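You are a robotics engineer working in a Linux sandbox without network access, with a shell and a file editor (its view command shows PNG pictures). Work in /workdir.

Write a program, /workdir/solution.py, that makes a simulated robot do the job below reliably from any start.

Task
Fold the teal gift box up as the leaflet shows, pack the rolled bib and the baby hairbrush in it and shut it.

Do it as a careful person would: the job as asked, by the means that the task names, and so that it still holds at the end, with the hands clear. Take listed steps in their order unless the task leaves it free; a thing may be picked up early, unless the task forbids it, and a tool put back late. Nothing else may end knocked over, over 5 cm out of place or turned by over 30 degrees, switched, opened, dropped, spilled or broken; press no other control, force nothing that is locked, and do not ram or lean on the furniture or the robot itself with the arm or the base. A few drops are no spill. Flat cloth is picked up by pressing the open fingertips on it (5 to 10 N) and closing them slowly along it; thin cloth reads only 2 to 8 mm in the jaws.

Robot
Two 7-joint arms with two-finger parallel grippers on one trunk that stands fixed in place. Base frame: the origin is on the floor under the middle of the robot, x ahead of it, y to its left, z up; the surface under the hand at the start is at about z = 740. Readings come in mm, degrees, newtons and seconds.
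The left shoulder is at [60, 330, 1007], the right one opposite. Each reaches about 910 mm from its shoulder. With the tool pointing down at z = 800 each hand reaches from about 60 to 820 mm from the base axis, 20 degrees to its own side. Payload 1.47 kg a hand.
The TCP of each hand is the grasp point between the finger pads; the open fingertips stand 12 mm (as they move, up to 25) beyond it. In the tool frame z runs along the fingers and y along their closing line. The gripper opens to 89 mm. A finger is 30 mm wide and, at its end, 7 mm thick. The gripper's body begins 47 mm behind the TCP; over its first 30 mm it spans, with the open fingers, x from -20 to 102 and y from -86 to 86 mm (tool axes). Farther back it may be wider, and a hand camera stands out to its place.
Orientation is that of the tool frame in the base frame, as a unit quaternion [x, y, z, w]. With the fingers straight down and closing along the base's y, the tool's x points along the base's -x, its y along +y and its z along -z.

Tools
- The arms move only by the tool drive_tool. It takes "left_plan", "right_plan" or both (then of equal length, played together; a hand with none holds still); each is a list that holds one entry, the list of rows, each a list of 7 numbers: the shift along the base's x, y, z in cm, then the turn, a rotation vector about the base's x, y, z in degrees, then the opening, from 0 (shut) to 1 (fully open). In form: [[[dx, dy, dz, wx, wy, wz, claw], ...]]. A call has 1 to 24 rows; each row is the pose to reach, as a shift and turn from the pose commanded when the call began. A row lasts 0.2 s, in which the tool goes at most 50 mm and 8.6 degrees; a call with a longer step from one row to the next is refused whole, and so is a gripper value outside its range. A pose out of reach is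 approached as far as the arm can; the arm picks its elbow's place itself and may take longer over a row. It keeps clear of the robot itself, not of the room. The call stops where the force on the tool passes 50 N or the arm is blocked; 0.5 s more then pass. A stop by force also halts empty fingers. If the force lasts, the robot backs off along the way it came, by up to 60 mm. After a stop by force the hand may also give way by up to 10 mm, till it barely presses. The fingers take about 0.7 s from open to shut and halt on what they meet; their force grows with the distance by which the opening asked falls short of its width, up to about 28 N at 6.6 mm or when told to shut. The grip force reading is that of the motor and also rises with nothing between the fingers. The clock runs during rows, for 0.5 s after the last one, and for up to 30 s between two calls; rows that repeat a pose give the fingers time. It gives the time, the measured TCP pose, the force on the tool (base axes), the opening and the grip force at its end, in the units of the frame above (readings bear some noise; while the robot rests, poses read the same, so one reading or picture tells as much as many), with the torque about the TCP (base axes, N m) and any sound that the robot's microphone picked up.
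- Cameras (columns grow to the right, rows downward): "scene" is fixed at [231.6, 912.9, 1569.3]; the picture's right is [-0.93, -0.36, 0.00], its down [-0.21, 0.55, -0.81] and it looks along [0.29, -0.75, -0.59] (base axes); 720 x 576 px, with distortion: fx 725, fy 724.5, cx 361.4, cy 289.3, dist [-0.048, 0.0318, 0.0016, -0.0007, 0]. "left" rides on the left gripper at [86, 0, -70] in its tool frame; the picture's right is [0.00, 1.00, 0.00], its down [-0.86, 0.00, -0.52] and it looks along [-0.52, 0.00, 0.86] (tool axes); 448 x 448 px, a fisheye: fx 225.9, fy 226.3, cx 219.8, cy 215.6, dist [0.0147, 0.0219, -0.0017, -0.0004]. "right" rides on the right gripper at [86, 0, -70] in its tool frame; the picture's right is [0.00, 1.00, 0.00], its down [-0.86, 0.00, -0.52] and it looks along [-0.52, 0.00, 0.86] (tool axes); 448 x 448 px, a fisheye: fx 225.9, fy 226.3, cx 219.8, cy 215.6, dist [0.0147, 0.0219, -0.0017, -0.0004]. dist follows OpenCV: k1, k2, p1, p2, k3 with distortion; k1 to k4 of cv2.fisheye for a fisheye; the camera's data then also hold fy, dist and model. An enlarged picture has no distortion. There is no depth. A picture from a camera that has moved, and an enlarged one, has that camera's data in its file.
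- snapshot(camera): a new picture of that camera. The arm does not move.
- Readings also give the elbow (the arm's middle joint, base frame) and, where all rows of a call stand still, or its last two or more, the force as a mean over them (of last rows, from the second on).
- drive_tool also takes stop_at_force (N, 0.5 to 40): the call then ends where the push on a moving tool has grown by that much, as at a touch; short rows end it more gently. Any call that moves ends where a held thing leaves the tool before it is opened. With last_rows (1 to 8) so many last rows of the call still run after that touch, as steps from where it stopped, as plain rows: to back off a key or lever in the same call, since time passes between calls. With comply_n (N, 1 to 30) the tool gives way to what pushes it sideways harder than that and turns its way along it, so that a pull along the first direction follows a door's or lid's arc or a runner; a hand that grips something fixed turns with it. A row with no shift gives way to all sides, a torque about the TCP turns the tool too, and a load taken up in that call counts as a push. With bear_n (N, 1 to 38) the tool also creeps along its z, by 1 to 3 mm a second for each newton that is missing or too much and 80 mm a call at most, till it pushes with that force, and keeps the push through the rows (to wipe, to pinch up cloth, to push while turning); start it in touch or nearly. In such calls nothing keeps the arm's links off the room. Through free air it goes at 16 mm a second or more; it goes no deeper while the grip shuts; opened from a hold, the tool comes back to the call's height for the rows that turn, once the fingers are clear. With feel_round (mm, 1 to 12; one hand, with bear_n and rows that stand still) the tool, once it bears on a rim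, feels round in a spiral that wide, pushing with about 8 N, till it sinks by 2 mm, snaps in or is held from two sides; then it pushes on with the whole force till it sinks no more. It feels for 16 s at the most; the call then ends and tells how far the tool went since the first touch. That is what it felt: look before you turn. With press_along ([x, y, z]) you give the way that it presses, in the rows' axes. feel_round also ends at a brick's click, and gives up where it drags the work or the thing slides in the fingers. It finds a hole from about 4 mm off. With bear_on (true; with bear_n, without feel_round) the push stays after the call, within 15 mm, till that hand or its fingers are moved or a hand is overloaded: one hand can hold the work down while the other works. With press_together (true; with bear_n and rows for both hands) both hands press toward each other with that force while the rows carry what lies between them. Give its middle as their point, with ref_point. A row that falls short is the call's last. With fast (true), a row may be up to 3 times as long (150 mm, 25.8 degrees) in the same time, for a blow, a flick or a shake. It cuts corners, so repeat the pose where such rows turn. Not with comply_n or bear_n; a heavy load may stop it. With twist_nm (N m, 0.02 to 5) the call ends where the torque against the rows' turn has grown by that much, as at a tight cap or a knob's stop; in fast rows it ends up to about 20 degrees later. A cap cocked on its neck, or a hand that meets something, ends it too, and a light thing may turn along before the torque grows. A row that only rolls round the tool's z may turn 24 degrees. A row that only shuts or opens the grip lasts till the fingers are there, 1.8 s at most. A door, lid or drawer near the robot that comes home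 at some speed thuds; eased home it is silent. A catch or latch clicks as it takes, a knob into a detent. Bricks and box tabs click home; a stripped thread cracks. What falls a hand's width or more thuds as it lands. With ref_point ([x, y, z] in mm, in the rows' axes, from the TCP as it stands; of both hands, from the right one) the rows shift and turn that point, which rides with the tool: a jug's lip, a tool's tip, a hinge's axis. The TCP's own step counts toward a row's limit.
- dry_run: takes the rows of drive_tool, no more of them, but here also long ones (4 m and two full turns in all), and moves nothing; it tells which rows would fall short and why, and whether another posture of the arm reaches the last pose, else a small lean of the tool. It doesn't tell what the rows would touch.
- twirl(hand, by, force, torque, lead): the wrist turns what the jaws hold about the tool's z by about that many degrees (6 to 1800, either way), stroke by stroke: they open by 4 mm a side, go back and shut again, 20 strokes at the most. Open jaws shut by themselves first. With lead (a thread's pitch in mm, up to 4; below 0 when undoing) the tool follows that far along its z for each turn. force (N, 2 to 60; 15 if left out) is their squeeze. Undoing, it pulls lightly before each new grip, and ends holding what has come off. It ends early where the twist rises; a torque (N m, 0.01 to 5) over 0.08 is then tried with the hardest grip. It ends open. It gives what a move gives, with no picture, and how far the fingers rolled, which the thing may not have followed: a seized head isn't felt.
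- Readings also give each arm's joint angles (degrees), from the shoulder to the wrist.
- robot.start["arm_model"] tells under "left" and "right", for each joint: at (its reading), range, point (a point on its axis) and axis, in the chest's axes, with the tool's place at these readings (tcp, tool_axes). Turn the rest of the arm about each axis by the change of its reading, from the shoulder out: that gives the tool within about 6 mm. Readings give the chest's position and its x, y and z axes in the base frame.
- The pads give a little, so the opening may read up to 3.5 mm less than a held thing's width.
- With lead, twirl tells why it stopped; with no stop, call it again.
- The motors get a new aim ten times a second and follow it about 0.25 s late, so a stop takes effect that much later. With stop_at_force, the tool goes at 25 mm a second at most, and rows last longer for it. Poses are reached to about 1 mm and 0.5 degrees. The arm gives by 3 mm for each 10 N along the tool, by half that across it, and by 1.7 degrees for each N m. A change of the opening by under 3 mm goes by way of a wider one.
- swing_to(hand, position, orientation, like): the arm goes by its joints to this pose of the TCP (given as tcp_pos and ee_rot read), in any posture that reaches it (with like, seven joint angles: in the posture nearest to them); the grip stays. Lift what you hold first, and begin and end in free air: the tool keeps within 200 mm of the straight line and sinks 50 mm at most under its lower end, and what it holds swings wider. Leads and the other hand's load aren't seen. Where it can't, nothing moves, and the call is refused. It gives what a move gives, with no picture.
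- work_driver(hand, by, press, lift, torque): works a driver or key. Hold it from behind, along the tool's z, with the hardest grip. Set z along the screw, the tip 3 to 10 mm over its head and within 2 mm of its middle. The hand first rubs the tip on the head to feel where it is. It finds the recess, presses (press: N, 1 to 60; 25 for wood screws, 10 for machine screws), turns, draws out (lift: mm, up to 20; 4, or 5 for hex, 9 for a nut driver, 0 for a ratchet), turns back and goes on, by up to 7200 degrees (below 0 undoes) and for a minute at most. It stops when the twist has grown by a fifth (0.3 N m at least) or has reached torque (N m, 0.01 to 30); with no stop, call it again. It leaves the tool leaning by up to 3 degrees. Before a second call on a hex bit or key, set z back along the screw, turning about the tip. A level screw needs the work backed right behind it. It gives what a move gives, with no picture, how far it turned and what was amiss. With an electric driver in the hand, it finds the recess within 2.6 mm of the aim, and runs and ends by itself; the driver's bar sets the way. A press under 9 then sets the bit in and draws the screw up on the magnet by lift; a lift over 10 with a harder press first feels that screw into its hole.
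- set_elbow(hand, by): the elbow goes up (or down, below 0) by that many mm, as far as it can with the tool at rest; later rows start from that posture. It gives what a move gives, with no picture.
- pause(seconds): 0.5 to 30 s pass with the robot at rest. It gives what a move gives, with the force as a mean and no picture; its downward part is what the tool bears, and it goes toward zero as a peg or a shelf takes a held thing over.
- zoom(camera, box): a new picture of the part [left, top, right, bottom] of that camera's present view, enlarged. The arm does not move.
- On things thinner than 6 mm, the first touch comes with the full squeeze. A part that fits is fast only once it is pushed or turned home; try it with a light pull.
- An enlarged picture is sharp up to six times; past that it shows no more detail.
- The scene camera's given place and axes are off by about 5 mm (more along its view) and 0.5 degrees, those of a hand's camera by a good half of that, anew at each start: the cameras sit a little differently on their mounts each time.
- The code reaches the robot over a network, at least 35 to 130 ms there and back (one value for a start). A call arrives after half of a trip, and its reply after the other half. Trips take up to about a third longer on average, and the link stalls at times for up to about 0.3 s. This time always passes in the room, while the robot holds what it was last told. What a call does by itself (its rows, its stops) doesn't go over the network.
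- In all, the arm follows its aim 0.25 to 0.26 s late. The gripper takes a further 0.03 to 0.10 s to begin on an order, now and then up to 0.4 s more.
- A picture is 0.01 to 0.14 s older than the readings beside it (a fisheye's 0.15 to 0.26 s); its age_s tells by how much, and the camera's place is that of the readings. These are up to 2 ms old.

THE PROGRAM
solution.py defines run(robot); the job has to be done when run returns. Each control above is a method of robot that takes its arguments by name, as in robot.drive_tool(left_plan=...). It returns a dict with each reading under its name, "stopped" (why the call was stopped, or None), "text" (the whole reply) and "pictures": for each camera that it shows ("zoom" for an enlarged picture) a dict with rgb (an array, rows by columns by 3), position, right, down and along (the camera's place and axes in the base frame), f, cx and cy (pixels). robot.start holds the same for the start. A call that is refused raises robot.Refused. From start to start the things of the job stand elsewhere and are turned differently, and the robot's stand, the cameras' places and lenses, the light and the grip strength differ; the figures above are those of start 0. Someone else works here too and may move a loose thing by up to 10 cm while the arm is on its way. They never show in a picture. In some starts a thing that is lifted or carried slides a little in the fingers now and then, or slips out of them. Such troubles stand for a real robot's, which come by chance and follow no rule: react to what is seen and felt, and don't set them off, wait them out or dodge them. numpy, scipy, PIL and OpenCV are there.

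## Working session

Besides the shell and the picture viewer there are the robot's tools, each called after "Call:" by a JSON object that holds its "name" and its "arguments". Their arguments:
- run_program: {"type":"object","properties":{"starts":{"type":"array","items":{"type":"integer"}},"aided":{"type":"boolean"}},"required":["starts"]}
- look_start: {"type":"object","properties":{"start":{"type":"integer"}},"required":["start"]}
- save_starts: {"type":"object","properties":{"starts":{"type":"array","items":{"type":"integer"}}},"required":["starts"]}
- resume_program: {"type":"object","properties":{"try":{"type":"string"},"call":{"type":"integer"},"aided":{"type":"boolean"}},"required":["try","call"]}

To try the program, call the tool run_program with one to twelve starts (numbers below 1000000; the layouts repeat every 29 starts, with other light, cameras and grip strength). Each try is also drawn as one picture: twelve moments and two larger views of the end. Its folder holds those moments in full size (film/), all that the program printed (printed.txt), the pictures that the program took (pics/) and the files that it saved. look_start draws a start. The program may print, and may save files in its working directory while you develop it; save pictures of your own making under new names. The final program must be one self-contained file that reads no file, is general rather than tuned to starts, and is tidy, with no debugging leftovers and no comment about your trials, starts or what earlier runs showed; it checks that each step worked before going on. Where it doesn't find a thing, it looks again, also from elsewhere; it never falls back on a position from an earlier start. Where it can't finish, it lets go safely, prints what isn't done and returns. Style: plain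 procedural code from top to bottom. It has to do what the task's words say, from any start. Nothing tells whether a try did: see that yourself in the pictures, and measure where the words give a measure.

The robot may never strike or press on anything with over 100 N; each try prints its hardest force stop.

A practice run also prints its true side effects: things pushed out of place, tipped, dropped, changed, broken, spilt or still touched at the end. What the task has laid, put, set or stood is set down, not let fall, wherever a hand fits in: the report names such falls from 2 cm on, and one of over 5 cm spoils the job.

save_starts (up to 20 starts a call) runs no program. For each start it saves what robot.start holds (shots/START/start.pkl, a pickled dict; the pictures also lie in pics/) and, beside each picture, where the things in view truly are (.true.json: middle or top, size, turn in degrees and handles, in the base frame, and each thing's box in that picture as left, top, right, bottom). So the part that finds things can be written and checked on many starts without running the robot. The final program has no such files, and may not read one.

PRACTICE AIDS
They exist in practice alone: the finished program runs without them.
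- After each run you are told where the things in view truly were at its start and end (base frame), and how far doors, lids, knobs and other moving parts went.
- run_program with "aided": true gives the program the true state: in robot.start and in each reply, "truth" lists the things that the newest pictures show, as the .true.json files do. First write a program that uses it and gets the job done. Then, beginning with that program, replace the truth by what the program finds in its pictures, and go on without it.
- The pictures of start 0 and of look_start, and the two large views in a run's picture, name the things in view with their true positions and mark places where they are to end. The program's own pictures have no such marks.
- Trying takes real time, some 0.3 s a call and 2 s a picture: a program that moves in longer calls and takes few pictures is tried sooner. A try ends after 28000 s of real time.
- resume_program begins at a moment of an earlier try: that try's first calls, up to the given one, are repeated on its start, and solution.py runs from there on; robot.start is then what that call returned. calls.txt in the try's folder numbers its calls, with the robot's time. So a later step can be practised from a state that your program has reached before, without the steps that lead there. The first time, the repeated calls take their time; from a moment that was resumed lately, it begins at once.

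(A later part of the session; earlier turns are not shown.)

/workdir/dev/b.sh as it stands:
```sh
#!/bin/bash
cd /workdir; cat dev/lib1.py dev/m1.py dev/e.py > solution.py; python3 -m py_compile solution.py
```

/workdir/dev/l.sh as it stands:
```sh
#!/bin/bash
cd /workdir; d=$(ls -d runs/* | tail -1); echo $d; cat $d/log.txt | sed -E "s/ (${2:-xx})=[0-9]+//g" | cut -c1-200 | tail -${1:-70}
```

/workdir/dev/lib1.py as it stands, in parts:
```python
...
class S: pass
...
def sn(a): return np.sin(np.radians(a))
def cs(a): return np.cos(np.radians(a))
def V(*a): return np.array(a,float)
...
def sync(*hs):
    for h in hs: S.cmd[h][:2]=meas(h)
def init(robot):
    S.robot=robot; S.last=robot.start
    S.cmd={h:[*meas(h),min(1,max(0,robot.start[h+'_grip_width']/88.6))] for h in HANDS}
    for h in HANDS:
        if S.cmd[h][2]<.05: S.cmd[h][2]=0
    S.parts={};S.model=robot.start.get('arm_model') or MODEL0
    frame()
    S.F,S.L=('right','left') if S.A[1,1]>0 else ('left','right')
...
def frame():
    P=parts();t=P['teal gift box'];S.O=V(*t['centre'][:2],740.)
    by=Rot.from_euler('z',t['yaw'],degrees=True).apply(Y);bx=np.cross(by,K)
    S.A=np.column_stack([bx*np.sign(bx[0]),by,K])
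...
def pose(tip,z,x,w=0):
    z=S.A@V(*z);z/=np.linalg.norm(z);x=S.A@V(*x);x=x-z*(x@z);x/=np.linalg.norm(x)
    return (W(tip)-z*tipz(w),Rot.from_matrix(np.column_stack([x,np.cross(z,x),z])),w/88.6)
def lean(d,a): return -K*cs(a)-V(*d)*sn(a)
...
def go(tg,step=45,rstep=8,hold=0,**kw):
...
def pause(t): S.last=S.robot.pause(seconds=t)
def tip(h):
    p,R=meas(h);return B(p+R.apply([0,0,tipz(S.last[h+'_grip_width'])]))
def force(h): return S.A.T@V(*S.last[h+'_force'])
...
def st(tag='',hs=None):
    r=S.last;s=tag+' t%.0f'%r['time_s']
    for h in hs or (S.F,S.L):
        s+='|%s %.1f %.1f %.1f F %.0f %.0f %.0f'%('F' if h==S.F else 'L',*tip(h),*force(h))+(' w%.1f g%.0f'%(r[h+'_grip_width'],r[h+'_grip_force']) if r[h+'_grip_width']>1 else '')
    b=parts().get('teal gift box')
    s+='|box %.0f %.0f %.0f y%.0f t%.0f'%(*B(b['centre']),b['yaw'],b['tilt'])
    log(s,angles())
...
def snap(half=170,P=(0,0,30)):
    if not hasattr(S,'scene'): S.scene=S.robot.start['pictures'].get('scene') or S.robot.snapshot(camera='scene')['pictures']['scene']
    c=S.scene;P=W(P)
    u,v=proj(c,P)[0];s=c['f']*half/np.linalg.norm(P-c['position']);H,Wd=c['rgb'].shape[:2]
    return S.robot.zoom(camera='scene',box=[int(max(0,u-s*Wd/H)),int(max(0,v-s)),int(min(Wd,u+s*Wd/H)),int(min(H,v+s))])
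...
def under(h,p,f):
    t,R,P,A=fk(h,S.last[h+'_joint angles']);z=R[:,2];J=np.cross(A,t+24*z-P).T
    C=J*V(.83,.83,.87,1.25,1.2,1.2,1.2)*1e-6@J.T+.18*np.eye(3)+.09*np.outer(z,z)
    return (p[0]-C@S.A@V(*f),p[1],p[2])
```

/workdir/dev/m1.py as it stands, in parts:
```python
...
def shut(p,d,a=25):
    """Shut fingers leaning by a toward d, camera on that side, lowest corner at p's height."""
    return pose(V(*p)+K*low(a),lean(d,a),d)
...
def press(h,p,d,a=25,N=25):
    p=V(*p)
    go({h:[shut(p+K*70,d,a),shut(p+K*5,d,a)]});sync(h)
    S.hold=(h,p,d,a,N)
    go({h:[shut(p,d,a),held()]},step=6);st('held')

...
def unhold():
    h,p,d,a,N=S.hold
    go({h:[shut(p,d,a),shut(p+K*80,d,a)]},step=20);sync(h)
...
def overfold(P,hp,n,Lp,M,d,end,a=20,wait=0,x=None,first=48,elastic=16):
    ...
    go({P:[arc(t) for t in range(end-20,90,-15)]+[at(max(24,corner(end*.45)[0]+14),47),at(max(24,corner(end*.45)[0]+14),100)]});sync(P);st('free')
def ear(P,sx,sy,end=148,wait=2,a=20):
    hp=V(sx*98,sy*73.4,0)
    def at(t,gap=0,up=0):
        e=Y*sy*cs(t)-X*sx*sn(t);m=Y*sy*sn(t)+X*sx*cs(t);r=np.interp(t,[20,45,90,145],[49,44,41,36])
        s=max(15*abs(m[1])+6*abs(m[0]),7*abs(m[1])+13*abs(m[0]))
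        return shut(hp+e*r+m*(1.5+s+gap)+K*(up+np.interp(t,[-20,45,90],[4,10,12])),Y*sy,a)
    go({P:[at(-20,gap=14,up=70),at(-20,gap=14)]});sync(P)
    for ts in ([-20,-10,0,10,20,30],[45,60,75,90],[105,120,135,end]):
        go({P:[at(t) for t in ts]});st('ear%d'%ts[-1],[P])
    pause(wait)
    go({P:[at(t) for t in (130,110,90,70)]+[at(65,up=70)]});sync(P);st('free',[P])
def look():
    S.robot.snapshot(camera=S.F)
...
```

Call:
{"name": "resume_program", "arguments": {"try": "042_start0", "call": 128, "aided": true}}

```text
start 0: the program ran to its end; ended at 317 s after 40 calls; force stops 0; side effects: gift box lid is still touched; picture: runs/043_start0/film.png
truly, at the start (base frame, mm): teal gift box middle [609.0, -131.0, 741.0], turned -7.0 degrees; rolled bib middle [717.0, 280.0, 753.0], turned 29.0 degrees; teal gift box inside top [609.0, -130.0, 743.0], turned -7.0 degrees; baby hairbrush middle [629.0, -412.0, 752.0], turned 24.0 degrees; teal gift box left front ear middle [475.0, -218.0, 741.0], turned to -0.0 degrees (shut 90.0, open 0.0); teal gift box inner wall middle [590.0, -293.0, 741.0], turned to -0.0 degrees (shut 90.0, open 0.0); teal gift box wall top middle [593.0, -264.0, 741.0], turned to -0.0 degrees (shut 90.0, open 0.0); teal gift box front wall middle [597.0, -234.0, 741.0], turned to -0.0 degrees (shut 90.0, open 0.0); teal gift box left lid wing middle [522.0, 85.0, 741.0], turned to 0.0 degrees (shut 90.0, open 0.0); teal gift box left back ear middle [499.0, -15.0, 741.0], turned to 0.0 degrees (shut 90.0, open 0.0); teal gift box left side middle [487.0, -117.0, 741.0], turned to 0.0 degrees (shut 90.0, open 0.0); teal gift box lid middle [633.0, 68.0, 741.0], turned to 0.0 degrees (shut 90.0, open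 0.0); thumb nut middle [525.0, -560.0, 748.0], turned 90.0 degrees; teal gift box back wall middle [622.0, -29.0, 741.0], turned to -0.0 degrees (shut 90.0, open 0.0); teal gift box right front ear middle [719.0, -248.0, 741.0], turned to -0.0 degrees (shut 90.0, open 0.0); teal gift box lid flap middle [644.0, 161.0, 741.0], turned to 0.0 degrees (shut 90.0, open 0.0)
truly, at the end (base frame, mm): teal gift box middle [550.0, -130.0, 742.0], turned -4.0 degrees; rolled bib middle [717.0, 280.0, 753.0], turned 29.0 degrees; teal gift box lid middle [563.0, 71.0, 741.0], turned to 0.1 degrees (shut 90.0, open 0.0); teal gift box lid flap middle [567.0, 142.0, 764.0], turned to 91.6 degrees (shut 90.0, open 0.0); teal gift box back wall middle [557.0, -27.0, 741.0], turned to -0.1 degrees (shut 90.0, open 0.0); teal gift box left lid wing middle [472.0, 80.0, 762.0], turned to 93.1 degrees (shut 90.0, open 0.0); teal gift box right lid wing middle [674.0, 67.0, 748.0], turned to 18.1 degrees (shut 90.0, open 0.0); teal gift box right back ear middle [623.0, -56.0, 769.0], turned to 79.2 degrees (shut 90.0, open 0.0); teal gift box left back ear middle [487.0, -47.0, 769.0], turned to 79.2 degrees (shut 90.0, open 0.0); teal gift box right side middle [647.0, -136.0, 768.0], turned to 88.8 degrees (shut 90.0, open 0.0); teal gift box left side middle [453.0, -124.0, 768.0], turned to 88.8 degrees (shut 90.0, open 0.0); teal gift box inner wall middle [546.0, -199.0, 769.0], turned to 96.6 degrees (shut 90.0, open 0.0); teal gift box wall top middle [546.0, -203.0, 795.0], turned to 82.6 degrees (shut 90.0, open 0.0); leaflet middle [915.0, -131.0, 873.0], turned -100.0 degrees
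truly, parts that move: teal gift box left front ear turns from 90 (shut) to 0 (open) degrees: -0 at the start, -0 to -0 on the way, -0 at the end; teal gift box inner wall turns from 90 (shut) to 0 (open) degrees: -0 at the start, -0 to 108.4 on the way, 96.6 at the end; teal gift box wall top turns from 90 (shut) to 0 (open) degrees: -0 at the start, -0 to 86.3 on the way, 82.6 at the end; teal gift box front wall turns from 90 (shut) to 0 (open) degrees: -0 at the start, -0 to 90.2 on the way, 89.5 at the end; teal gift box left lid wing turns from 90 (shut) to 0 (open) degrees: 0 at the start, 0 to 162.1 on the way, 93.1 at the end; teal gift box left back ear turns from 90 (shut) to 0 (open) degrees: 0 at the start, 0 to 79.3 on the way, 79.2 at the end; teal gift box left side turns from 90 (shut) to 0 (open) degrees: 0 at the start, 0 to 89.8 on the way, 88.8 at the end; teal gift box lid turns from 90 (shut) to 0 (open) degrees: 0 at the start, -0.2 to 0.1 on the way, 0.1 at the end
```

```bash
cd /workdir; dev/l.sh 60 'lbe|rbe|fw|iw|lfe|rfe|ls|rs|wt'
```

```text
runs/043_start0
held t245|F -0.0 199.2 8.0 F -2 -1 26|L -1.0 341.2 110.9 F 0 -0 0|box -7 4 1 y-3 t0
touch t250|F 0.0 199.2 7.9 F -1 -4 26|L -0.9 336.4 0.4 F -1 12 4|box -7 4 2 y-3 t0
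edge -1.8 t251|F 0.1 199.2 7.8 F 1 -8 24|L -0.9 336.3 0.5 F -1 16 2|box -7 4 2 y-3 t0
first t254|F 0.1 199.2 7.7 F 0 -9 25|L -1.0 330.4 23.3 F -1 15 5|box -7 4 2 y-3 t0 lf=30
first t256|F 0.1 199.2 7.7 F -0 -7 24|L -0.9 320.6 34.8 F -2 14 9|box -7 4 2 y-3 t0 lf=50
rest t257|F -0.1 199.1 8.0 F -1 0 25|L -0.3 351.1 5.4 F 1 0 -1|box -7 4 2 y-3 t0 lf=22
60 t260|F 0.0 199.0 8.0 F -0 -1 26|L -0.7 316.2 25.1 F 0 3 -1|box -7 4 2 y-3 t0 lf=58
end t263|F -0.1 198.9 8.4 F -1 -3 25|L 1.5 258.2 15.2 F -1 9 7|box -7 4 2 y-3 t0 lf=159
end t266|F -0.1 198.9 8.4 F -1 -2 25|L 1.5 258.1 15.0 F -0 8 7|box -7 4 2 y-3 t0 lf=159
free t268|F -0.3 198.9 8.2 F 1 1 23|L -0.8 310.3 98.2 F 0 -1 -1|box -7 4 2 y-3 t0 lf=92
touch t274|F -0.2 198.9 8.1 F -8 0 25|L 139.9 214.8 5.0 F 3 1 5|box -7 4 2 y-3 t0 lf=92
edge 4.0 t276|F 0.4 199.0 8.0 F -8 2 23|L 136.1 214.4 5.0 F 9 0 4|box -7 4 1 y-3 t0 lf=92
first t279|F 0.5 199.0 8.0 F -9 1 24|L 129.9 214.6 22.7 F 13 -1 1|box -7 4 2 y-3 t0 lf=92 rlw=24
first t280|F 0.4 198.9 7.9 F -8 -0 24|L 122.1 214.5 35.1 F 11 -1 5|box -7 4 2 y-3 t0 lf=92 rlw=43
rest t282|F 0.5 198.8 8.0 F 1 1 24|L 156.3 216.1 10.0 F 0 0 1|box -7 4 2 y-3 t0 lf=92 rlw=18
60 t284|F 0.5 198.8 8.0 F 0 -1 25|L 125.6 213.6 30.6 F -1 0 -0|box -7 4 2 y-3 t0 lf=92 rlw=18
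end t288|F 0.5 198.8 8.0 F -1 0 25|L 63.7 214.3 14.5 F 0 -0 1|box -7 4 2 y-3 t0 lf=92 rlw=18
end t291|F 0.5 198.8 8.0 F -0 0 25|L 63.7 214.3 14.5 F -0 -1 0|box -7 4 2 y-3 t0 lf=92 rlw=18
free t293|F 0.5 198.8 8.0 F -1 0 24|L 120.3 214.2 104.1 F 0 0 -1|box -7 4 2 y-3 t0 lf=92 rlw=18
touch t299|F 1.7 198.5 8.1 F 7 0 24|L -147.5 215.4 2.6 F -16 1 4|box -6 4 2 y-3 t0 lf=92 rlw=18
edge -4.0 t300|F 1.6 198.6 8.1 F 13 3 24|L -147.4 215.4 3.0 F -16 -0 1|box -6 4 2 y-3 t0 lf=92 rlw=18
first t303|F 1.6 198.6 8.1 F 12 0 23|L -139.9 215.4 26.8 F -12 1 3|box -6 4 2 y-3 t0 llw=33 lf=92 rlw=18
first t305|F 1.6 198.5 8.1 F 8 1 25|L -130.3 215.3 37.8 F -8 -0 4|box -6 4 2 y-3 t0 llw=52 lf=92 rlw=18
rest t306|F 1.6 198.5 8.1 F 1 0 26|L -162.1 216.0 9.1 F -1 0 0|box -6 4 2 y-3 t0 llw=23 lf=92 rlw=18
60 t309|F 2.7 198.0 8.2 F 3 1 24|L -128.7 213.5 31.9 F -6 1 2|box -6 3 2 y-4 t0 llw=66 lf=92 rlw=18
end t312|F 2.7 197.9 8.2 F 3 1 25|L -67.5 214.5 18.4 F -2 -1 2|box -6 3 2 y-4 t0 llw=162 lf=92 rlw=18
end t315|F 2.7 197.9 8.2 F 4 1 24|L -67.4 214.6 18.3 F -1 -2 2|box -6 3 2 y-4 t0 llw=162 lf=92 rlw=18
free t317|F 2.7 197.9 8.2 F 3 1 24|L -122.2 214.1 103.8 F 1 -1 -0|box -6 3 2 y-4 t0 llw=93 lf=92 rlw=18
```

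```bash
cd /workdir; head -12 runs/043_start0/rec.txt | awk '{printf "%s cmd %.0f %.0f %.0f meas %.0f %.0f %.0f F %s %s %s w %s\n",$1,$2,$3,$4,$9,$10,$11,$16,$17,$18,$NF}'; ls runs/043_start0/film runs/043_start0/pics | tail -30
```

```text
1 cmd 556 -83 851 meas 546 -77 822 F 0.3 0.2 0.1 w 0.2
0 cmd 552 -206 852 meas 552 -206 851 F -0.4 -0.1 -0.5 w 40.4
1 cmd 574 207 874 meas 573 208 875 F 0.3 0.3 -0.7 w 0.2
0 cmd 552 -203 878 meas 552 -203 879 F -0.2 -0.3 0.1 w 0.0
1 cmd 574 207 874 meas 573 208 875 F 0.2 -0.1 0.8 w 0.2
0 cmd 566 58 776 meas 565 59 778 F -0.3 1.5 -0.7 w 0.0
1 cmd 574 207 874 meas 573 208 875 F 0.2 -0.4 0.3 w 0.2
0 cmd 558 53 750 meas 565 57 770 F -1.7 -0.9 25.5 w 0.0
1 cmd 574 208 767 meas 574 208 768 F 0.8 0.0 0.1 w 0.2
0 cmd 558 53 750 meas 565 57 770 F -1.7 -0.3 25.8 w 0.0
1 cmd 573 198 763 meas 573 203 765 F -0.7 7.9 2.7 w 0.2
0 cmd 558 53 750 meas 565 57 770 F 0.3 0.8 23.8 w 0.0
runs/043_start0/film:
00_221s.png
01_233s.png
02_233s.png
03_245s.png
04_260s.png
05_268s.png
06_268s.png
07_284s.png
08_300s.png
09_317s.png
10_317s.png
11_317s.png

runs/043_start0/pics:
182_scene.json
182_scene.png
183_zoom.json
183_zoom.png
209_zoom.json
209_zoom.png
```

View /workdir/runs/043_start0/film.png

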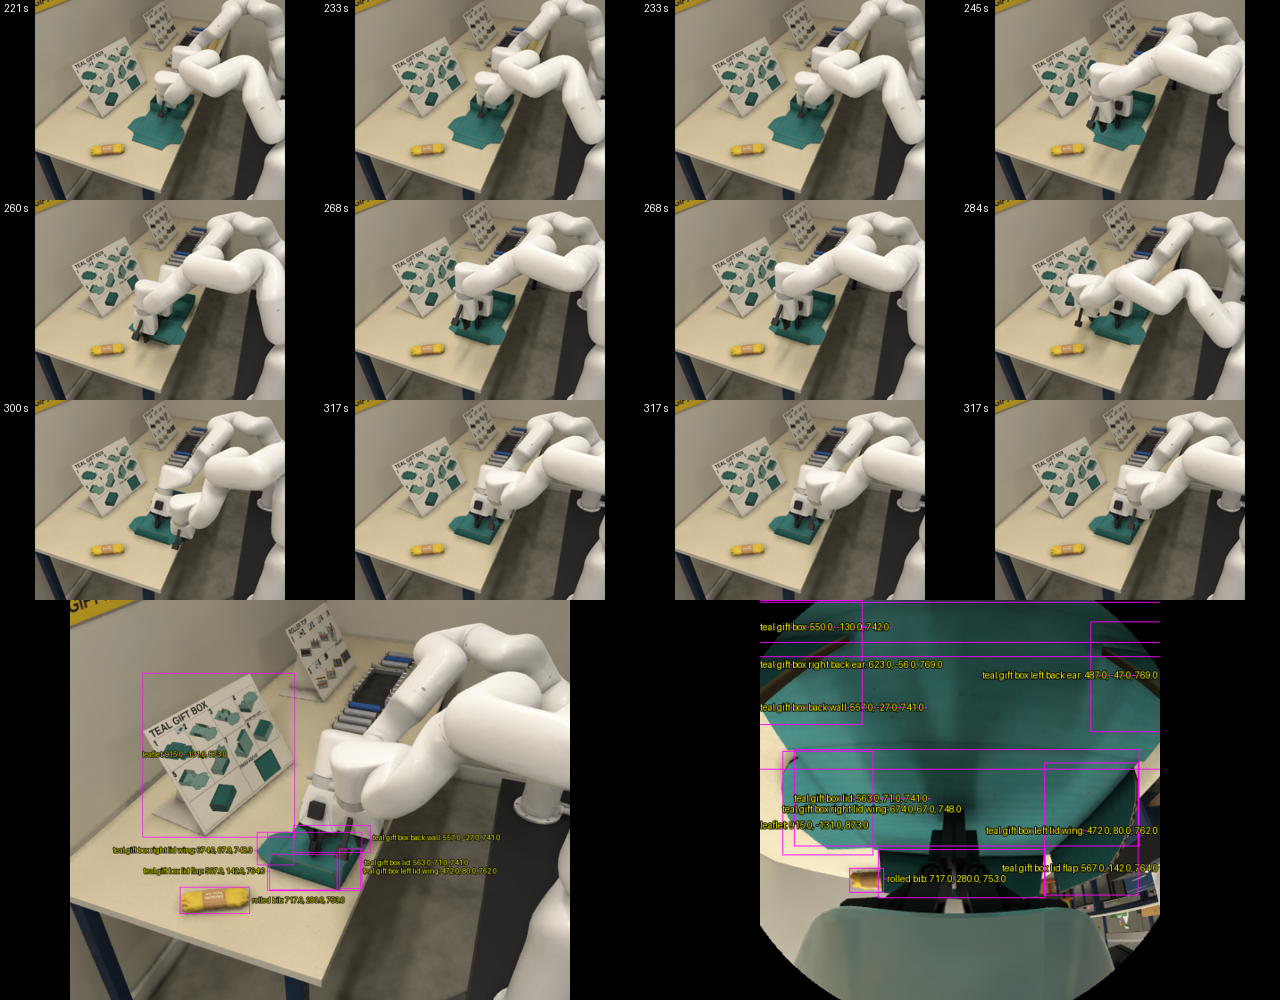

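```bash
cd /workdir; cat >> dev/m1.py <<'E'
def rehold(h,d,N=25):
    t=tip(h);S.hold=(h,V(t[0],t[1],3),d,25,N);S.cmd[h][:2]=under(h,S.cmd[h],force(h))[:2]
def brace(N=20,z=56):
    return under(S.F,pose((0,-69.5,z+3.5),lean(-Y,35),X),K*N)
def haul(sx=-1,end=60):
    L=S.L
    def at(b,w,up=0):
        e=Y*cs(b)+K*sn(b);m=-Y*sn(b)+K*cs(b);z=lean(Y,20-b)
        return pose(V(sx*91,76.5,1.5)+e*140+m*20-z*up,z,Y,w)
    go({L:[at(0,45,80),at(0,45)]});go({L:at(0,0)},hold=4);st('grip')
    go({L:[at(b,0) for b in range(5,end+1,5)]},hold=2);st('hauled')
    go({L:at(end,45)},hold=2);go({L:at(end,45,50)});st('free')
def lidpush(phi,r=97,a=25,deep=0):
    if phi>=0: n=Y*cs(phi)+K*sn(phi);q=V(0,76.5-r*sn(phi),54.5+r*cs(phi))
    else:
        b=90+phi;n=Y*sn(b)-K*cs(b);q=V(0,76.5,1.5)+(Y*cs(b)+K*sn(b))*np.interp(b,[65,90],[174,53+r])
        if b<65: q=V(0,76.5,1.5)+(Y*cs(b)+K*sn(b))*196+lean(Y,a)*22
    x=Y*cs(a)-K*sn(a)
    return pose(q+n*(1.5-deep)+x*15*np.clip((n@x)*4,-1,1),lean(Y,a),Y)
E
cat > dev/e.py <<'E'
def run(robot):
    init(robot);F,L=S.F,S.L
    rehold(L,Y,35);unhold();frame()
    go({L:pose((0,340,110),-K,Y),F:shut((0,-60,110),-Y)})
    press(F,(0,200,3),-Y,22)
    overfold(L,(0,272.5,0),Y,45,200,Y,168,a=0,wait=5)
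    overfold(L,(92,215,0),X,45,150,Y,160,wait=3)
    overfold(L,(-92,215,0),-X,45,150,Y,160,wait=3)
    unhold();frame()
    go({F:[shut((0,-60,110),-Y),brace(0,100),brace(0,59)]});go({F:brace()},step=5);st('braced')
    haul()
    go({L:[shut((0,250,230),Y),shut((0,300,170),Y),shut((0,300,50),Y)]});st('behind')
    for ph in ([-70,-60,-50,-40],[-30,-20,-10,0],[10,20,30],[40,50],[60,66],[70,74],[78,82],[86,90]):
        go({L:[lidpush(p) for p in ph]},step=15,hold=1);st('push%d'%ph[-1])
        if ph[-1]>60: look()
    go({L:lidpush(90,deep=5)},step=3,hold=2);st('press');look()
    go({F:[brace(0),brace(0,120)]});st('unbraced')
    go({L:[lidpush(p) for p in (90,85,80,70,60)]},step=8);st('release');pause(3);st('later');snap()
E
dev/b.sh
```

```text
(no output)
```

Call:
{"name": "resume_program", "arguments": {"try": "042_start0", "call": 128, "aided": true}}

```text
start 0: the program ran to its end; ended at 363 s after 65 calls; force stops 0; side effects: none; picture: runs/044_start0/film.png
truly, at the start (base frame, mm): teal gift box middle [609.0, -131.0, 741.0], turned -7.0 degrees; rolled bib middle [717.0, 280.0, 753.0], turned 29.0 degrees; teal gift box inside top [609.0, -130.0, 743.0], turned -7.0 degrees; baby hairbrush middle [629.0, -412.0, 752.0], turned 24.0 degrees; teal gift box left front ear middle [475.0, -218.0, 741.0], turned to -0.0 degrees (shut 90.0, open 0.0); teal gift box inner wall middle [590.0, -293.0, 741.0], turned to -0.0 degrees (shut 90.0, open 0.0); teal gift box wall top middle [593.0, -264.0, 741.0], turned to -0.0 degrees (shut 90.0, open 0.0); teal gift box front wall middle [597.0, -234.0, 741.0], turned to -0.0 degrees (shut 90.0, open 0.0); teal gift box left lid wing middle [522.0, 85.0, 741.0], turned to 0.0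 degrees (shut 90.0, open 0.0); teal gift box left back ear middle [499.0, -15.0, 741.0], turned to 0.0 degrees (shut 90.0, open 0.0); teal gift box left side middle [487.0, -117.0, 741.0], turned to 0.0 degrees (shut 90.0, open 0.0); teal gift box lid middle [633.0, 68.0, 741.0], turned to 0.0 degrees (shut 90.0, open 0.0); thumb nut middle [525.0, -560.0, 748.0], turned 90.0 degrees; teal gift box back wall middle [622.0, -29.0, 741.0], turned to -0.0 degrees (shut 90.0, open 0.0); teal gift box right front ear middle [719.0, -248.0, 741.0], turned to -0.0 degrees (shut 90.0, open 0.0); teal gift box lid flap middle [644.0, 161.0, 741.0], turned to 0.0 degrees (shut 90.0, open 0.0)
truly, at the end (base frame, mm): teal gift box middle [556.0, -133.0, 741.0], turned -3.0 degrees; rolled bib middle [717.0, 280.0, 753.0], turned 29.0 degrees; teal gift box inside top [556.0, -131.0, 743.0], turned -3.0 degrees; baby hairbrush middle [629.0, -412.0, 752.0], turned 24.0 degrees; teal gift box wall top middle [552.0, -207.0, 794.0], turned to 91.3 degrees (shut 90.0, open 0.0); teal gift box front wall middle [552.0, -210.0, 768.0], turned to 89.5 degrees (shut 90.0, open 0.0); teal gift box inner wall middle [552.0, -203.0, 768.0], turned to 88.0 degrees (shut 90.0, open 0.0); teal gift box right front ear middle [620.0, -210.0, 768.0], turned to 89.6 degrees (shut 90.0, open 0.0); teal gift box left front ear middle [485.0, -203.0, 768.0], turned to 89.6 degrees (shut 90.0, open 0.0); teal gift box right side middle [653.0, -138.0, 768.0], turned to 89.3 degrees (shut 90.0, open 0.0); teal gift box right back ear middle [628.0, -59.0, 768.0], turned to 79.8 degrees (shut 90.0, open 0.0); teal gift box left back ear middle [493.0, -51.0, 768.0], turned to 79.7 degrees (shut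 90.0, open 0.0); teal gift box left side middle [460.0, -128.0, 768.0], turned to 89.3 degrees (shut 90.0, open 0.0); teal gift box back wall middle [562.0, -30.0, 742.0], turned to 1.0 degrees (shut 90.0, open 0.0); teal gift box lid middle [567.0, 65.0, 762.0], turned to 15.2 degrees (shut 90.0, open 0.0); teal gift box right lid wing middle [657.0, 57.0, 783.0], turned to 94.1 degrees (shut 90.0, open 0.0)
truly, parts that move: teal gift box left front ear turns from 90 (shut) to 0 (open) degrees: -0 at the start, -0 to 90.9 on the way, 89.6 at the end; teal gift box inner wall turns from 90 (shut) to 0 (open) degrees: -0 at the start, -0 to 96.8 on the way, 88 at the end; teal gift box wall top turns from 90 (shut) to 0 (open) degrees: -0 at the start, -0 to 91.3 on the way, 91.3 at the end; teal gift box front wall turns from 90 (shut) to 0 (open) degrees: -0 at the start, -0 to 90.5 on the way, 89.5 at the end; teal gift box left lid wing turns from 90 (shut) to 0 (open) degrees: 0 at the start, 0 to 158.5 on the way, 90.9 at the end; teal gift box left back ear turns from 90 (shut) to 0 (open) degrees: 0 at the start, 0 to 79.8 on the way, 79.7 at the end; teal gift box left side turns from 90 (shut) to 0 (open) degrees: 0 at the start, 0 to 89.3 on the way, 89.3 at the end; teal gift box lid turns from 90 (shut) to 0 (open) degrees: 0 at the start, -0.2 to 42.4 on the way, 15.2 at the end
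```

```bash
cd /workdir; dev/l.sh 70 'lbe|rbe|fw|iw|lfe|rfe|ls|rs|wt' | grep -v -E '^(touch|first|rest|60|end)'
```

```text
runs/044_start0
held t245|F 0.7 199.0 7.9 F -0 0 24|L -0.2 341.3 110.8 F 0 -0 0|box 0 0 1 y-3 t0
edge 0.8 t251|F 0.8 199.0 7.8 F 1 -8 24|L -0.3 332.7 0.5 F -1 14 3|box 0 0 2 y-3 t0
free t271|F 0.7 198.9 8.2 F 1 0 25|L -0.7 309.2 99.2 F 1 0 -1|box 0 0 1 y-3 t0 lf=97
edge 1.6 t277|F 0.8 198.9 8.0 F -9 0 25|L 141.6 216.2 5.4 F 16 -0 3|box 0 0 2 y-3 t0 lf=97
free t295|F 0.6 198.9 8.0 F -1 -1 26|L 121.3 214.6 105.8 F -0 -0 -1|box 0 0 2 y-3 t0 lf=97 rlw=94
edge -0.6 t302|F 0.7 198.7 8.3 F 9 1 25|L -144.0 215.7 4.2 F -15 1 1|box 0 0 2 y-3 t0 lf=97 rlw=94
free t320|F 0.9 198.7 8.2 F -1 -1 27|L -121.4 214.2 104.3 F -0 -0 -0|box 0 0 2 y-3 t0 llw=91 lf=97 rlw=94
braced t327|F -0.8 -69.5 57.5 F 0 -0 17|L -121.8 214.2 104.1 F -1 0 -0|box 0 0 2 y-3 t0 llw=91 lf=97 rlw=94
grip t330|F -0.7 -69.6 57.2 F 0 -1 16|L -90.8 217.3 21.9 F -1 -1 0 w3.4 g24|box 0 0 2 y-3 t0 llw=91 lf=97 rlw=94
hauled t334|F 0.2 -75.5 57.2 F -0 -7 16|L -90.6 136.6 132.5 F -2 8 -1 w3.4 g25|box 1 -1 11 y-3 t7 bw=18 llw=91 lid=42 lf=97 rlw=94
free t336|F 0.2 -69.4 57.1 F 2 1 15|L -90.4 98.0 171.0 F 1 0 -1 w45.0 g0|box 1 0 1 y-3 t0 llw=91 lid=12 lf=97 rlw=94
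behind t339|F 0.1 -69.4 57.1 F 2 0 14|L -0.3 300.7 54.8 F -0 0 0|box 1 0 1 y-3 t0 llw=91 lid=12 lf=96 rlw=94
push-40 t342|F 0.1 -69.5 57.1 F 2 0 15|L 0.2 208.7 124.3 F 0 1 -0|box 1 0 1 y-3 t0 llw=91 lid=15 lf=97 rlw=94
push0 t345|F 0.0 -69.5 57.1 F 2 1 14|L -0.4 92.1 145.2 F 0 1 0|box 1 0 1 y-3 t0 llw=91 lid=15 lf=97 rlw=94
push30 t347|F 0.0 -69.5 57.1 F 1 0 14|L 0.9 42.9 133.1 F -0 1 0|box 1 0 1 y-3 t0 llw=91 lid=15 lf=97 rlw=94
push50 t349|F 0.0 -69.5 57.1 F 2 1 15|L 0.0 17.3 111.7 F -1 0 1|box 1 0 1 y-3 t0 llw=91 lid=15 lf=97 rlw=94
push66 t350|F -0.1 -69.5 57.1 F 1 1 14|L -0.1 -12.0 95.9 F 1 1 0|box 0 0 1 y-3 t0 llw=91 lid=15 lf=97 rlw=94
push74 t351|F -0.1 -69.5 57.1 F 2 -0 14|L -0.6 -24.2 87.1 F 0 -0 -0|box 0 0 1 y-3 t0 llw=91 lid=15 lf=97 rlw=94
push82 t352|F -0.1 -69.5 57.1 F 0 1 15|L -0.0 -32.6 76.7 F -0 -0 -0|box 0 0 1 y-3 t0 llw=91 lid=15 lf=97 rlw=94
push90 t354|F -0.1 -69.5 57.1 F 1 0 15|L -0.5 -33.6 62.8 F 0 -1 -1|box 0 0 1 y-3 t0 llw=91 lid=15 lf=97 rlw=94
press t355|F -0.1 -69.5 57.1 F 1 0 15|L 0.3 -33.4 57.5 F -1 0 -0|box 0 0 1 y-3 t0 llw=91 lid=15 lf=97 rlw=94
unbraced t356|F 0.2 -69.9 123.5 F 1 0 -1|L 0.5 -33.5 57.3 F -0 -1 1|box 0 0 1 y-3 t0 llw=91 lid=15 lf=97 rlw=94
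release t359|F 0.7 -69.7 123.8 F 1 0 0|L 0.6 -1.5 101.8 F 0 -0 -0|box 0 0 1 y-3 t0 llw=91 lid=15 lf=97 rlw=94
later t363|F 0.7 -69.8 123.8 F 1 -0 0|L 0.6 -1.7 102.0 F -0 0 0|box 0 0 1 y-3 t0 llw=91 lid=15 lf=97 rlw=94
```

```bash
cd /workdir; grep -n '' runs/044_start0/calls.txt | sed -n '163,175p'; python3 - <<'E'
s=open('dev/m1.py').read()
s=s.replace("def ear(P,sx,sy,end=148,wait=2,a=20):","def ear(P,sx,sy,end=148,wait=2,a=20,t0=-20):")
s=s.replace("""    go({P:[at(-20,gap=14,up=70),at(-20,gap=14)]});sync(P)
    for ts in ([-20,-10,0,10,20,30],[45,60,75,90],[105,120,135,end]):
        go({P:[at(t) for t in ts]});st('ear%d'%ts[-1],[P])""","""    go({P:[at(t0,gap=14,up=70),at(t0,gap=14)]});sync(P)
    for ts in ([-20,-10,0,10,20,30],[45,60,75,90],[105,120,135,148,(148+end)/2,end]):
        if ts[-1]>t0: go({P:[at(t) for t in ts if t>=t0]});st('ear%d'%ts[-1],[P])""")
s=s.replace("go({P:[at(t) for t in (130,110,90,70)]","go({P:[at(t) for t in (150,130,110,90,70)]")
open('dev/m1.py','w').write(s)
E
cat > dev/e.py <<'E'
def run(robot):
    init(robot);F,L=S.F,S.L
    S.cmd[F][:2]=brace()[:2]
    ear(L,-1,1,168,4,t0=60);ear(L,1,1,168,4,t0=60)
    haul()
    go({L:[shut((0,250,230),Y),shut((0,300,170),Y),shut((0,300,50),Y)]});st('behind')
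    for ph in ([-70,-60,-50,-40],[-30,-20,-10,0],[10,20,30],[40,50],[60,66],[70,74],[78,82],[86,90]):
        go({L:[lidpush(p) for p in ph]},step=15,hold=1);st('push%d'%ph[-1])
        if ph[-1]>60: look()
    go({L:lidpush(90,deep=5)},step=3,hold=2);st('press');look()
    go({F:[brace(0),brace(0,120)]});st('unbraced')
    go({L:[lidpush(p) for p in (90,85,80,70,60)]},step=8);st('release');pause(3);st('later');snap()
E
dev/b.sh
```

```text
163:163 314.0 s drive_tool
164:164 317.6 s pause
165:165 319.7 s drive_tool
166:166 321.4 s drive_tool
167:167 325.9 s drive_tool
168:168 327.3 s drive_tool
169:169 328.6 s drive_tool
170:170 330.1 s drive_tool
171:171 333.5 s drive_tool
172:172 334.7 s drive_tool
173:173 335.6 s drive_tool
174:174 339.1 s drive_tool
175:175 342.3 s drive_tool
```

Call:
{"name": "resume_program", "arguments": {"try": "044_start0", "call": 168, "aided": true}}

```text
start 0: the program ran to its end; ended at 387 s after 35 calls; force stops 0; side effects: none; picture: runs/045_start0/film.png
truly, at the start (base frame, mm): teal gift box middle [609.0, -131.0, 741.0], turned -7.0 degrees; rolled bib middle [717.0, 280.0, 753.0], turned 29.0 degrees; teal gift box inside top [609.0, -130.0, 743.0], turned -7.0 degrees; baby hairbrush middle [629.0, -412.0, 752.0], turned 24.0 degrees; teal gift box left front ear middle [475.0, -218.0, 741.0], turned to -0.0 degrees (shut 90.0, open 0.0); teal gift box inner wall middle [590.0, -293.0, 741.0], turned to -0.0 degrees (shut 90.0, open 0.0); teal gift box wall top middle [593.0, -264.0, 741.0], turned to -0.0 degrees (shut 90.0, open 0.0); teal gift box front wall middle [597.0, -234.0, 741.0], turned to -0.0 degrees (shut 90.0, open 0.0); teal gift box left lid wing middle [522.0, 85.0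, 741.0], turned to 0.0 degrees (shut 90.0, open 0.0); teal gift box left back ear middle [499.0, -15.0, 741.0], turned to 0.0 degrees (shut 90.0, open 0.0); teal gift box left side middle [487.0, -117.0, 741.0], turned to 0.0 degrees (shut 90.0, open 0.0); teal gift box lid middle [633.0, 68.0, 741.0], turned to 0.0 degrees (shut 90.0, open 0.0); thumb nut middle [525.0, -560.0, 748.0], turned 90.0 degrees; teal gift box back wall middle [622.0, -29.0, 741.0], turned to -0.0 degrees (shut 90.0, open 0.0); teal gift box right front ear middle [719.0, -248.0, 741.0], turned to -0.0 degrees (shut 90.0, open 0.0); teal gift box lid flap middle [644.0, 161.0, 741.0], turned to 0.0 degrees (shut 90.0, open 0.0)
truly, at the end (base frame, mm): teal gift box middle [556.0, -134.0, 741.0], turned -3.0 degrees; rolled bib middle [717.0, 280.0, 753.0], turned 29.0 degrees; teal gift box inside top [556.0, -132.0, 743.0], turned -3.0 degrees; baby hairbrush middle [629.0, -412.0, 752.0], turned 24.0 degrees; teal gift box wall top middle [552.0, -207.0, 794.0], turned to 91.6 degrees (shut 90.0, open 0.0); teal gift box front wall middle [552.0, -210.0, 768.0], turned to 89.5 degrees (shut 90.0, open 0.0); teal gift box inner wall middle [552.0, -203.0, 768.0], turned to 87.6 degrees (shut 90.0, open 0.0); teal gift box right back ear middle [627.0, -68.0, 768.0], turned to 98.1 degrees (shut 90.0, open 0.0); teal gift box right front ear middle [619.0, -210.0, 768.0], turned to 89.6 degrees (shut 90.0, open 0.0); teal gift box left back ear middle [492.0, -61.0, 768.0], turned to 97.5 degrees (shut 90.0, open 0.0); teal gift box left front ear middle [484.0, -203.0, 768.0], turned to 89.6 degrees (shut 90.0, open 0.0); teal gift box right side middle [652.0, -139.0, 768.0], turned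 to 89.4 degrees (shut 90.0, open 0.0); teal gift box left side middle [459.0, -128.0, 768.0], turned to 89.4 degrees (shut 90.0, open 0.0); teal gift box back wall middle [561.0, -32.0, 749.0], turned to 17.2 degrees (shut 90.0, open 0.0); teal gift box lid middle [566.0, 62.0, 778.0], turned to -0.5 degrees (shut 90.0, open 0.0); teal gift box right lid wing middle [657.0, 55.0, 798.0], turned to 94.1 degrees (shut 90.0, open 0.0)
truly, parts that move: teal gift box left front ear turns from 90 (shut) to 0 (open) degrees: -0 at the start, -0 to 89.6 on the way, 89.6 at the end; teal gift box inner wall turns from 90 (shut) to 0 (open) degrees: -0 at the start, -0 to 96.8 on the way, 87.6 at the end; teal gift box wall top turns from 90 (shut) to 0 (open) degrees: -0 at the start, -0 to 91.6 on the way, 91.6 at the end; teal gift box front wall turns from 90 (shut) to 0 (open) degrees: -0 at the start, -0 to 89.5 on the way, 89.5 at the end; teal gift box left lid wing turns from 90 (shut) to 0 (open) degrees: 0 at the start, 0 to 158.5 on the way, 90.4 at the end; teal gift box left back ear turns from 90 (shut) to 0 (open) degrees: 0 at the start, 0 to 167.8 on the way, 97.5 at the end; teal gift box left side turns from 90 (shut) to 0 (open) degrees: 0 at the start, 0 to 89.4 on the way, 89.4 at the end; teal gift box lid turns from 90 (shut) to 0 (open) degrees: 0 at the start, -2.7 to 3.9 on the way, -0.5 at the end
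```

```bash
cd /workdir; dev/l.sh 70 'fw|iw|lfe|rfe|ls|rs|wt'
```

```text
runs/045_start0
ear90 t330|L -57.6 89.8 16.8 F -1 -0 -0|box 0 0 2 y-3 t0 lbe=88 llw=91 lf=97 rbe=79
ear168 t333|L -74.9 41.4 17.2 F 0 -0 0|box 0 0 2 y-3 t0 lbe=168 llw=91 lf=97 rbe=79
free t339|L -68.2 106.9 86.3 F 0 -1 -0|box 0 0 2 y-3 t0 lbe=98 llw=91 lf=97 rbe=79
ear90 t342|L 57.5 90.7 16.7 F 1 -0 -0|box 0 0 2 y-3 t0 lbe=98 llw=91 lf=97 rbe=88 rlw=94
ear168 t344|L 74.6 40.5 16.5 F -1 1 0|box 0 0 2 y-3 t0 lbe=98 llw=91 lf=97 rbe=168 rlw=94
free t351|L 67.1 107.6 85.9 F -0 -1 -0|box 0 0 2 y-3 t0 lbe=98 llw=91 lf=97 rbe=98 rlw=94
grip t355|F -0.8 -69.6 57.1 F -0 -1 16|L -91.3 216.1 21.4 F 0 1 1 w2.7 g25|box 0 0 2 y-3 t0 lbe=98 llw=90 lf=97 rbe=98 rlw=94
hauled t358|F -0.5 -70.0 57.1 F 0 -1 15|L -91.6 131.2 132.4 F -3 3 1 w2.7 g25|box 0 0 2 y-3 t1 bw=56 lbe=98 llw=90 lid=4 lf=97 rbe=98 rlw=94
free t360|F -0.5 -69.5 57.1 F 1 0 15|L -91.3 97.3 171.1 F -1 -0 -1 w44.5 g0|box 0 0 1 y-3 t0 bw=13 lbe=98 llw=90 lid=-3 lf=97 rbe=98 rlw=94
behind t364|F -0.5 -69.5 57.1 F 0 -1 16|L -0.7 300.2 55.4 F 0 0 1|box 0 0 1 y-3 t0 bw=13 lbe=98 llw=90 lid=-3 lf=96 rbe=98 rlw=94
push-40 t367|F -0.5 -69.6 57.1 F -1 -0 15|L -0.9 206.5 124.4 F -1 0 1|box 0 0 1 y-3 t0 bw=13 lbe=98 llw=90 lf=97 rbe=98 rlw=94
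push0 t370|F -0.6 -69.6 57.1 F 1 1 15|L -0.6 90.2 145.1 F 0 1 0|box 0 0 1 y-3 t0 bw=17 lbe=98 llw=90 lf=97 rbe=98 rlw=94
push30 t372|F -0.6 -69.6 57.1 F 1 -1 15|L -0.9 42.7 133.7 F 0 -1 -1|box 0 0 1 y-3 t0 bw=17 lbe=98 llw=90 lf=97 rbe=98 rlw=94
push50 t373|F -0.6 -69.6 57.1 F 1 0 15|L -0.6 15.8 111.4 F -0 0 0|box 0 0 1 y-3 t0 bw=17 lbe=98 llw=90 lf=97 rbe=98 rlw=94
push66 t375|F -0.6 -69.6 57.1 F 1 -1 15|L -0.3 -13.4 94.8 F 0 -0 0|box 0 0 1 y-3 t0 bw=17 lbe=98 llw=90 lf=97 rbe=98 rlw=94
push74 t376|F -0.6 -69.6 57.1 F 0 1 15|L -1.3 -26.0 86.2 F 0 -0 -0|box 0 0 1 y-3 t0 bw=17 lbe=98 llw=90 lf=97 rbe=98 rlw=94
push82 t377|F -0.6 -69.6 57.1 F 1 -0 16|L -0.2 -33.7 75.3 F 0 -1 1|box 0 0 1 y-3 t0 bw=17 lbe=98 llw=90 lf=97 rbe=98 rlw=94
push90 t378|F -0.6 -69.6 57.1 F 1 -1 16|L -0.5 -35.6 62.5 F 0 1 1|box 0 0 1 y-3 t0 bw=17 lbe=98 llw=90 lf=97 rbe=98 rlw=94
press t380|F -0.6 -69.6 57.1 F 0 -0 15|L -0.4 -35.3 57.2 F -1 1 -0|box 0 0 1 y-3 t0 bw=17 lbe=98 llw=90 lf=97 rbe=98 rlw=94
unbraced t381|F 0.4 -69.7 121.7 F -0 -0 -0|L -0.1 -35.3 57.1 F -0 -0 -1|box 0 -1 1 y-3 t0 bw=17 lbe=98 llw=90 lf=97 rbe=98 rlw=94
release t384|F 0.7 -69.6 122.3 F -0 1 0|L -0.1 -3.4 101.8 F 0 -1 1|box 0 -1 1 y-3 t0 bw=17 lbe=98 llw=90 lf=97 rbe=98 rlw=94
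later t387|F 0.7 -69.7 122.3 F 0 -0 0|L -0.1 -3.3 101.8 F 0 -0 -1|box 0 -1 1 y-3 t0 bw=17 lbe=98 llw=90 lf=97 rbe=98 rlw=94
```

```bash
cd /workdir; grep -n '35[0-9]\.' runs/045_start0/calls.txt; python3 - <<'E'
s=open('dev/m1.py').read()
s=s.replace("hold=2);st('hauled')","hold=2);pause(2);st('hauled')").replace("def haul(sx=-1,end=60)","def haul(sx=-1,end=70)")
open('dev/m1.py','w').write(s)
E
cat > dev/e.py <<'E'
def run(robot):
    init(robot);F,L=S.F,S.L
    S.cmd[F][:2]=brace()[:2]
    haul()
    go({L:[shut((0,250,230),Y),shut((0,305,170),Y),shut((0,305,15),Y)]});st('behind')
    for ph in ([-80,-70,-60,-50,-40],[-30,-20,-10,0],[10,20,30],[40,50],[60,66],[70,74],[78,82],[86,90]):
        go({L:[lidpush(p) for p in ph]},step=15,hold=1);st('push%d'%ph[-1])
        if ph[-1]>60: look()
    go({L:lidpush(90,deep=5)},step=3,hold=2);st('press');look()
    go({F:[brace(0),brace(0,120)]});st('unbraced')
    go({L:[lidpush(p) for p in (90,85,80,70,60)]},step=8);st('release');pause(3);st('later');snap()
E
dev/b.sh
```

```text
178:178 350.6 s drive_tool
179:179 352.7 s drive_tool
180:180 355.0 s drive_tool
181:181 358.4 s drive_tool
182:182 359.5 s drive_tool
```

Call:
{"name": "resume_program", "arguments": {"try": "045_start0", "call": 178, "aided": true}}

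```text
start 0: the program ran to its end; ended at 391 s after 26 calls; force stops 1, the hardest at 50 N; side effects: gift box lid is still touched; picture: runs/046_start0/film.png
truly, at the start (base frame, mm): teal gift box middle [609.0, -131.0, 741.0], turned -7.0 degrees; rolled bib middle [717.0, 280.0, 753.0], turned 29.0 degrees; teal gift box inside top [609.0, -130.0, 743.0], turned -7.0 degrees; baby hairbrush middle [629.0, -412.0, 752.0], turned 24.0 degrees; teal gift box left front ear middle [475.0, -218.0, 741.0], turned to -0.0 degrees (shut 90.0, open 0.0); teal gift box inner wall middle [590.0, -293.0, 741.0], turned to -0.0 degrees (shut 90.0, open 0.0); teal gift box wall top middle [593.0, -264.0, 741.0], turned to -0.0 degrees (shut 90.0, open 0.0); teal gift box front wall middle [597.0, -234.0, 741.0], turned to -0.0 degrees (shut 90.0, open 0.0); teal gift box left lid wing middle [522.0, 85.0, 741.0], turned to 0.0 degrees (shut 90.0, open 0.0); teal gift box left back ear middle [499.0, -15.0, 741.0], turned to 0.0 degrees (shut 90.0, open 0.0); teal gift box left side middle [487.0, -117.0, 741.0], turned to 0.0 degrees (shut 90.0, open 0.0); teal gift box lid middle [633.0, 68.0, 741.0], turned to 0.0 degrees (shut 90.0, open 0.0); thumb nut middle [525.0, -560.0, 748.0], turned 90.0 degrees; teal gift box back wall middle [622.0, -29.0, 741.0], turned to -0.0 degrees (shut 90.0, open 0.0); teal gift box right front ear middle [719.0, -248.0, 741.0], turned to -0.0 degrees (shut 90.0, open 0.0); teal gift box lid flap middle [644.0, 161.0, 741.0], turned to 0.0 degrees (shut 90.0, open 0.0)
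truly, at the end (base frame, mm): teal gift box middle [557.0, -139.0, 741.0], turned -5.0 degrees; rolled bib middle [717.0, 280.0, 753.0], turned 29.0 degrees; teal gift box inside top [557.0, -138.0, 743.0], turned -5.0 degrees; baby hairbrush middle [629.0, -412.0, 752.0], turned 24.0 degrees; teal gift box lid middle [558.0, -120.0, 830.0], turned to 66.2 degrees (shut 90.0, open 0.0); teal gift box lid flap middle [552.0, -190.0, 844.0], turned to 96.6 degrees (shut 90.0, open 0.0); teal gift box wall top middle [550.0, -213.0, 794.0], turned to 93.1 degrees (shut 90.0, open 0.0); teal gift box left lid wing middle [466.0, -125.0, 814.0], turned to 90.8 degrees (shut 90.0, open 0.0); teal gift box right lid wing middle [647.0, -141.0, 814.0], turned to 94.1 degrees (shut 90.0, open 0.0); teal gift box back wall middle [564.0, -61.0, 768.0], turned to 84.2 degrees (shut 90.0, open 0.0); teal gift box front wall middle [550.0, -216.0, 768.0], turned to 89.5 degrees (shut 90.0, open 0.0); teal gift box inner wall middle [551.0, -209.0, 768.0], turned to 86.2 degrees (shut 90.0, open 0.0); teal gift box left back ear middle [496.0, -61.0, 768.0], turned to 90.9 degrees (shut 90.0, open 0.0); teal gift box right back ear middle [630.0, -73.0, 768.0], turned to 91.1 degrees (shut 90.0, open 0.0); teal gift box left side middle [461.0, -131.0, 768.0], turned to 90.0 degrees (shut 90.0, open 0.0); teal gift box right side middle [653.0, -148.0, 768.0], turned to 90.0 degrees (shut 90.0, open 0.0)
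truly, parts that move: teal gift box left front ear turns from 90 (shut) to 0 (open) degrees: -0 at the start, -0 to -0 on the way, -0 at the end; teal gift box inner wall turns from 90 (shut) to 0 (open) degrees: -0 at the start, -0 to 94.1 on the way, 86.2 at the end; teal gift box wall top turns from 90 (shut) to 0 (open) degrees: -0 at the start, -0 to 93.1 on the way, 93.1 at the end; teal gift box front wall turns from 90 (shut) to 0 (open) degrees: -0 at the start, -0 to 89.5 on the way, 89.5 at the end; teal gift box left lid wing turns from 90 (shut) to 0 (open) degrees: 0 at the start, 0 to 90.9 on the way, 90.8 at the end; teal gift box left back ear turns from 90 (shut) to 0 (open) degrees: 0 at the start, 0 to 167.8 on the way, 90.9 at the end; teal gift box left side turns from 90 (shut) to 0 (open) degrees: 0 at the start, 0 to 90 on the way, 90 at the end; teal gift box lid turns from 90 (shut) to 0 (open) degrees: 0 at the start, -2 to 92.3 on the way, 66.2 at the end
```

```bash
cd /workdir; dev/l.sh 70 'fw|iw|lfe|rfe|ls|rs|wt|lbe|rbe'
```

```text
runs/046_start0
grip t354|F -0.8 -69.5 57.1 F 0 1 16|L -91.4 216.2 21.3 F -2 -1 -0 w2.6 g25|box 0 0 2 y-3 t0 llw=90 lf=97 rlw=94
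   ! left  ched as far as the arm can: row 14 (row 14: the arm would meet the other arm; short by 3.0 mm and 1.0 degrees)
hauled t360|F -0.3 -69.9 57.1 F 1 -0 14|L -90.2 111.2 139.3 F -2 3 0 w3.4 g25|box 1 0 2 y-3 t0 bw=66 llw=91 lid=3 lf=97 rlw=94
   ! left  ached as far as the arm can: row 1 (row 1: the arm would meet the other arm; short by 22.0 mm and 0.0 degrees)
free t362|F -0.3 -69.5 57.1 F 1 0 14|L -91.2 106.8 141.3 F -0 -1 -0 w45.1 g0|box 1 0 1 y-3 t0 bw=18 llw=91 lid=-2 lf=96 rlw=94
   ! stopped in row 16 (left hand): the force on the tool passed its limit at 50 N (the readings are from after the stop); the commanded pose is now the measured one
behind t366|F -0.2 -69.7 58.2 F -1 -2 3|L 1.1 345.6 6.7 F -1 1 3|box 1 0 1 y-3 t0 bw=18 llw=91 lid=-2 lf=96 rlw=94
push-40 t370|F 0.3 -70.1 58.0 F -1 -1 4|L 0.4 206.8 124.3 F -0 1 -0|box 1 0 2 y-3 t0 bw=18 llw=91 lid=4 lf=96 rlw=94
push0 t374|F 0.6 -69.9 58.2 F -0 -0 5|L 0.1 91.3 144.9 F -0 2 0|box 1 0 2 y-3 t0 bw=84 llw=91 lid=8 lf=96 rlw=94
push30 t376|F 0.8 -70.3 58.2 F -1 -1 6|L -0.6 42.3 133.0 F -0 1 1|box 1 0 2 y-3 t1 bw=91 llw=91 lid=28 lf=96 rlw=94
push50 t377|F 0.8 -70.1 58.2 F -2 0 4|L -0.2 16.2 110.9 F -0 1 1|box 1 -1 2 y-3 t0 bw=91 llw=91 lid=49 lf=96 rlw=94
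push66 t379|F 1.7 -72.0 58.3 F -7 -10 36|L -0.5 -13.1 94.6 F 1 2 3|box 3 -3 1 y-4 t0 bw=91 llw=91 lid=65 lf=105 rlw=94
push74 t380|F 1.3 -70.9 58.3 F 1 -1 4|L -0.2 -25.9 86.8 F 1 2 2|box 2 -3 1 y-4 t0 bw=91 llw=91 lid=73 lf=110 rlw=94
push82 t381|F 1.5 -71.5 57.8 F 1 -3 2|L 0.6 -31.6 79.3 F -2 6 8|box 3 -5 1 y-4 t0 bw=91 llw=91 lid=78 lf=128 rlw=94
push90 t382|F 2.2 -72.9 57.0 F 4 -4 -1|L 1.7 -33.3 77.8 F -8 10 22|box 4 -6 1 y-4 t0 bw=91 llw=91 lid=79 lf=134 rlw=94
press t384|F 2.4 -73.4 56.7 F 5 -4 0|L 2.1 -33.9 77.5 F -11 11 28|box 4 -7 1 y-4 t0 bw=91 llw=91 lid=79 lf=134 rlw=94
unbraced t385|F 6.1 -69.5 131.9 F 0 0 -0|L -1.1 -35.6 57.2 F -1 0 3|box 1 -6 1 y-5 t0 bw=91 llw=91 lid=92 lf=100 rlw=94
release t388|F 6.4 -69.8 131.7 F -1 -0 -1|L -0.6 -2.9 101.6 F -0 0 -0|box 1 -6 1 y-5 t0 bw=84 llw=91 lid=66 lf=97 rlw=94
later t391|F 6.4 -69.8 131.7 F -0 -0 0|L -0.4 -2.6 101.6 F 0 1 -0|box 1 -6 1 y-5 t0 bw=84 llw=91 lid=66 lf=97 rlw=94
```

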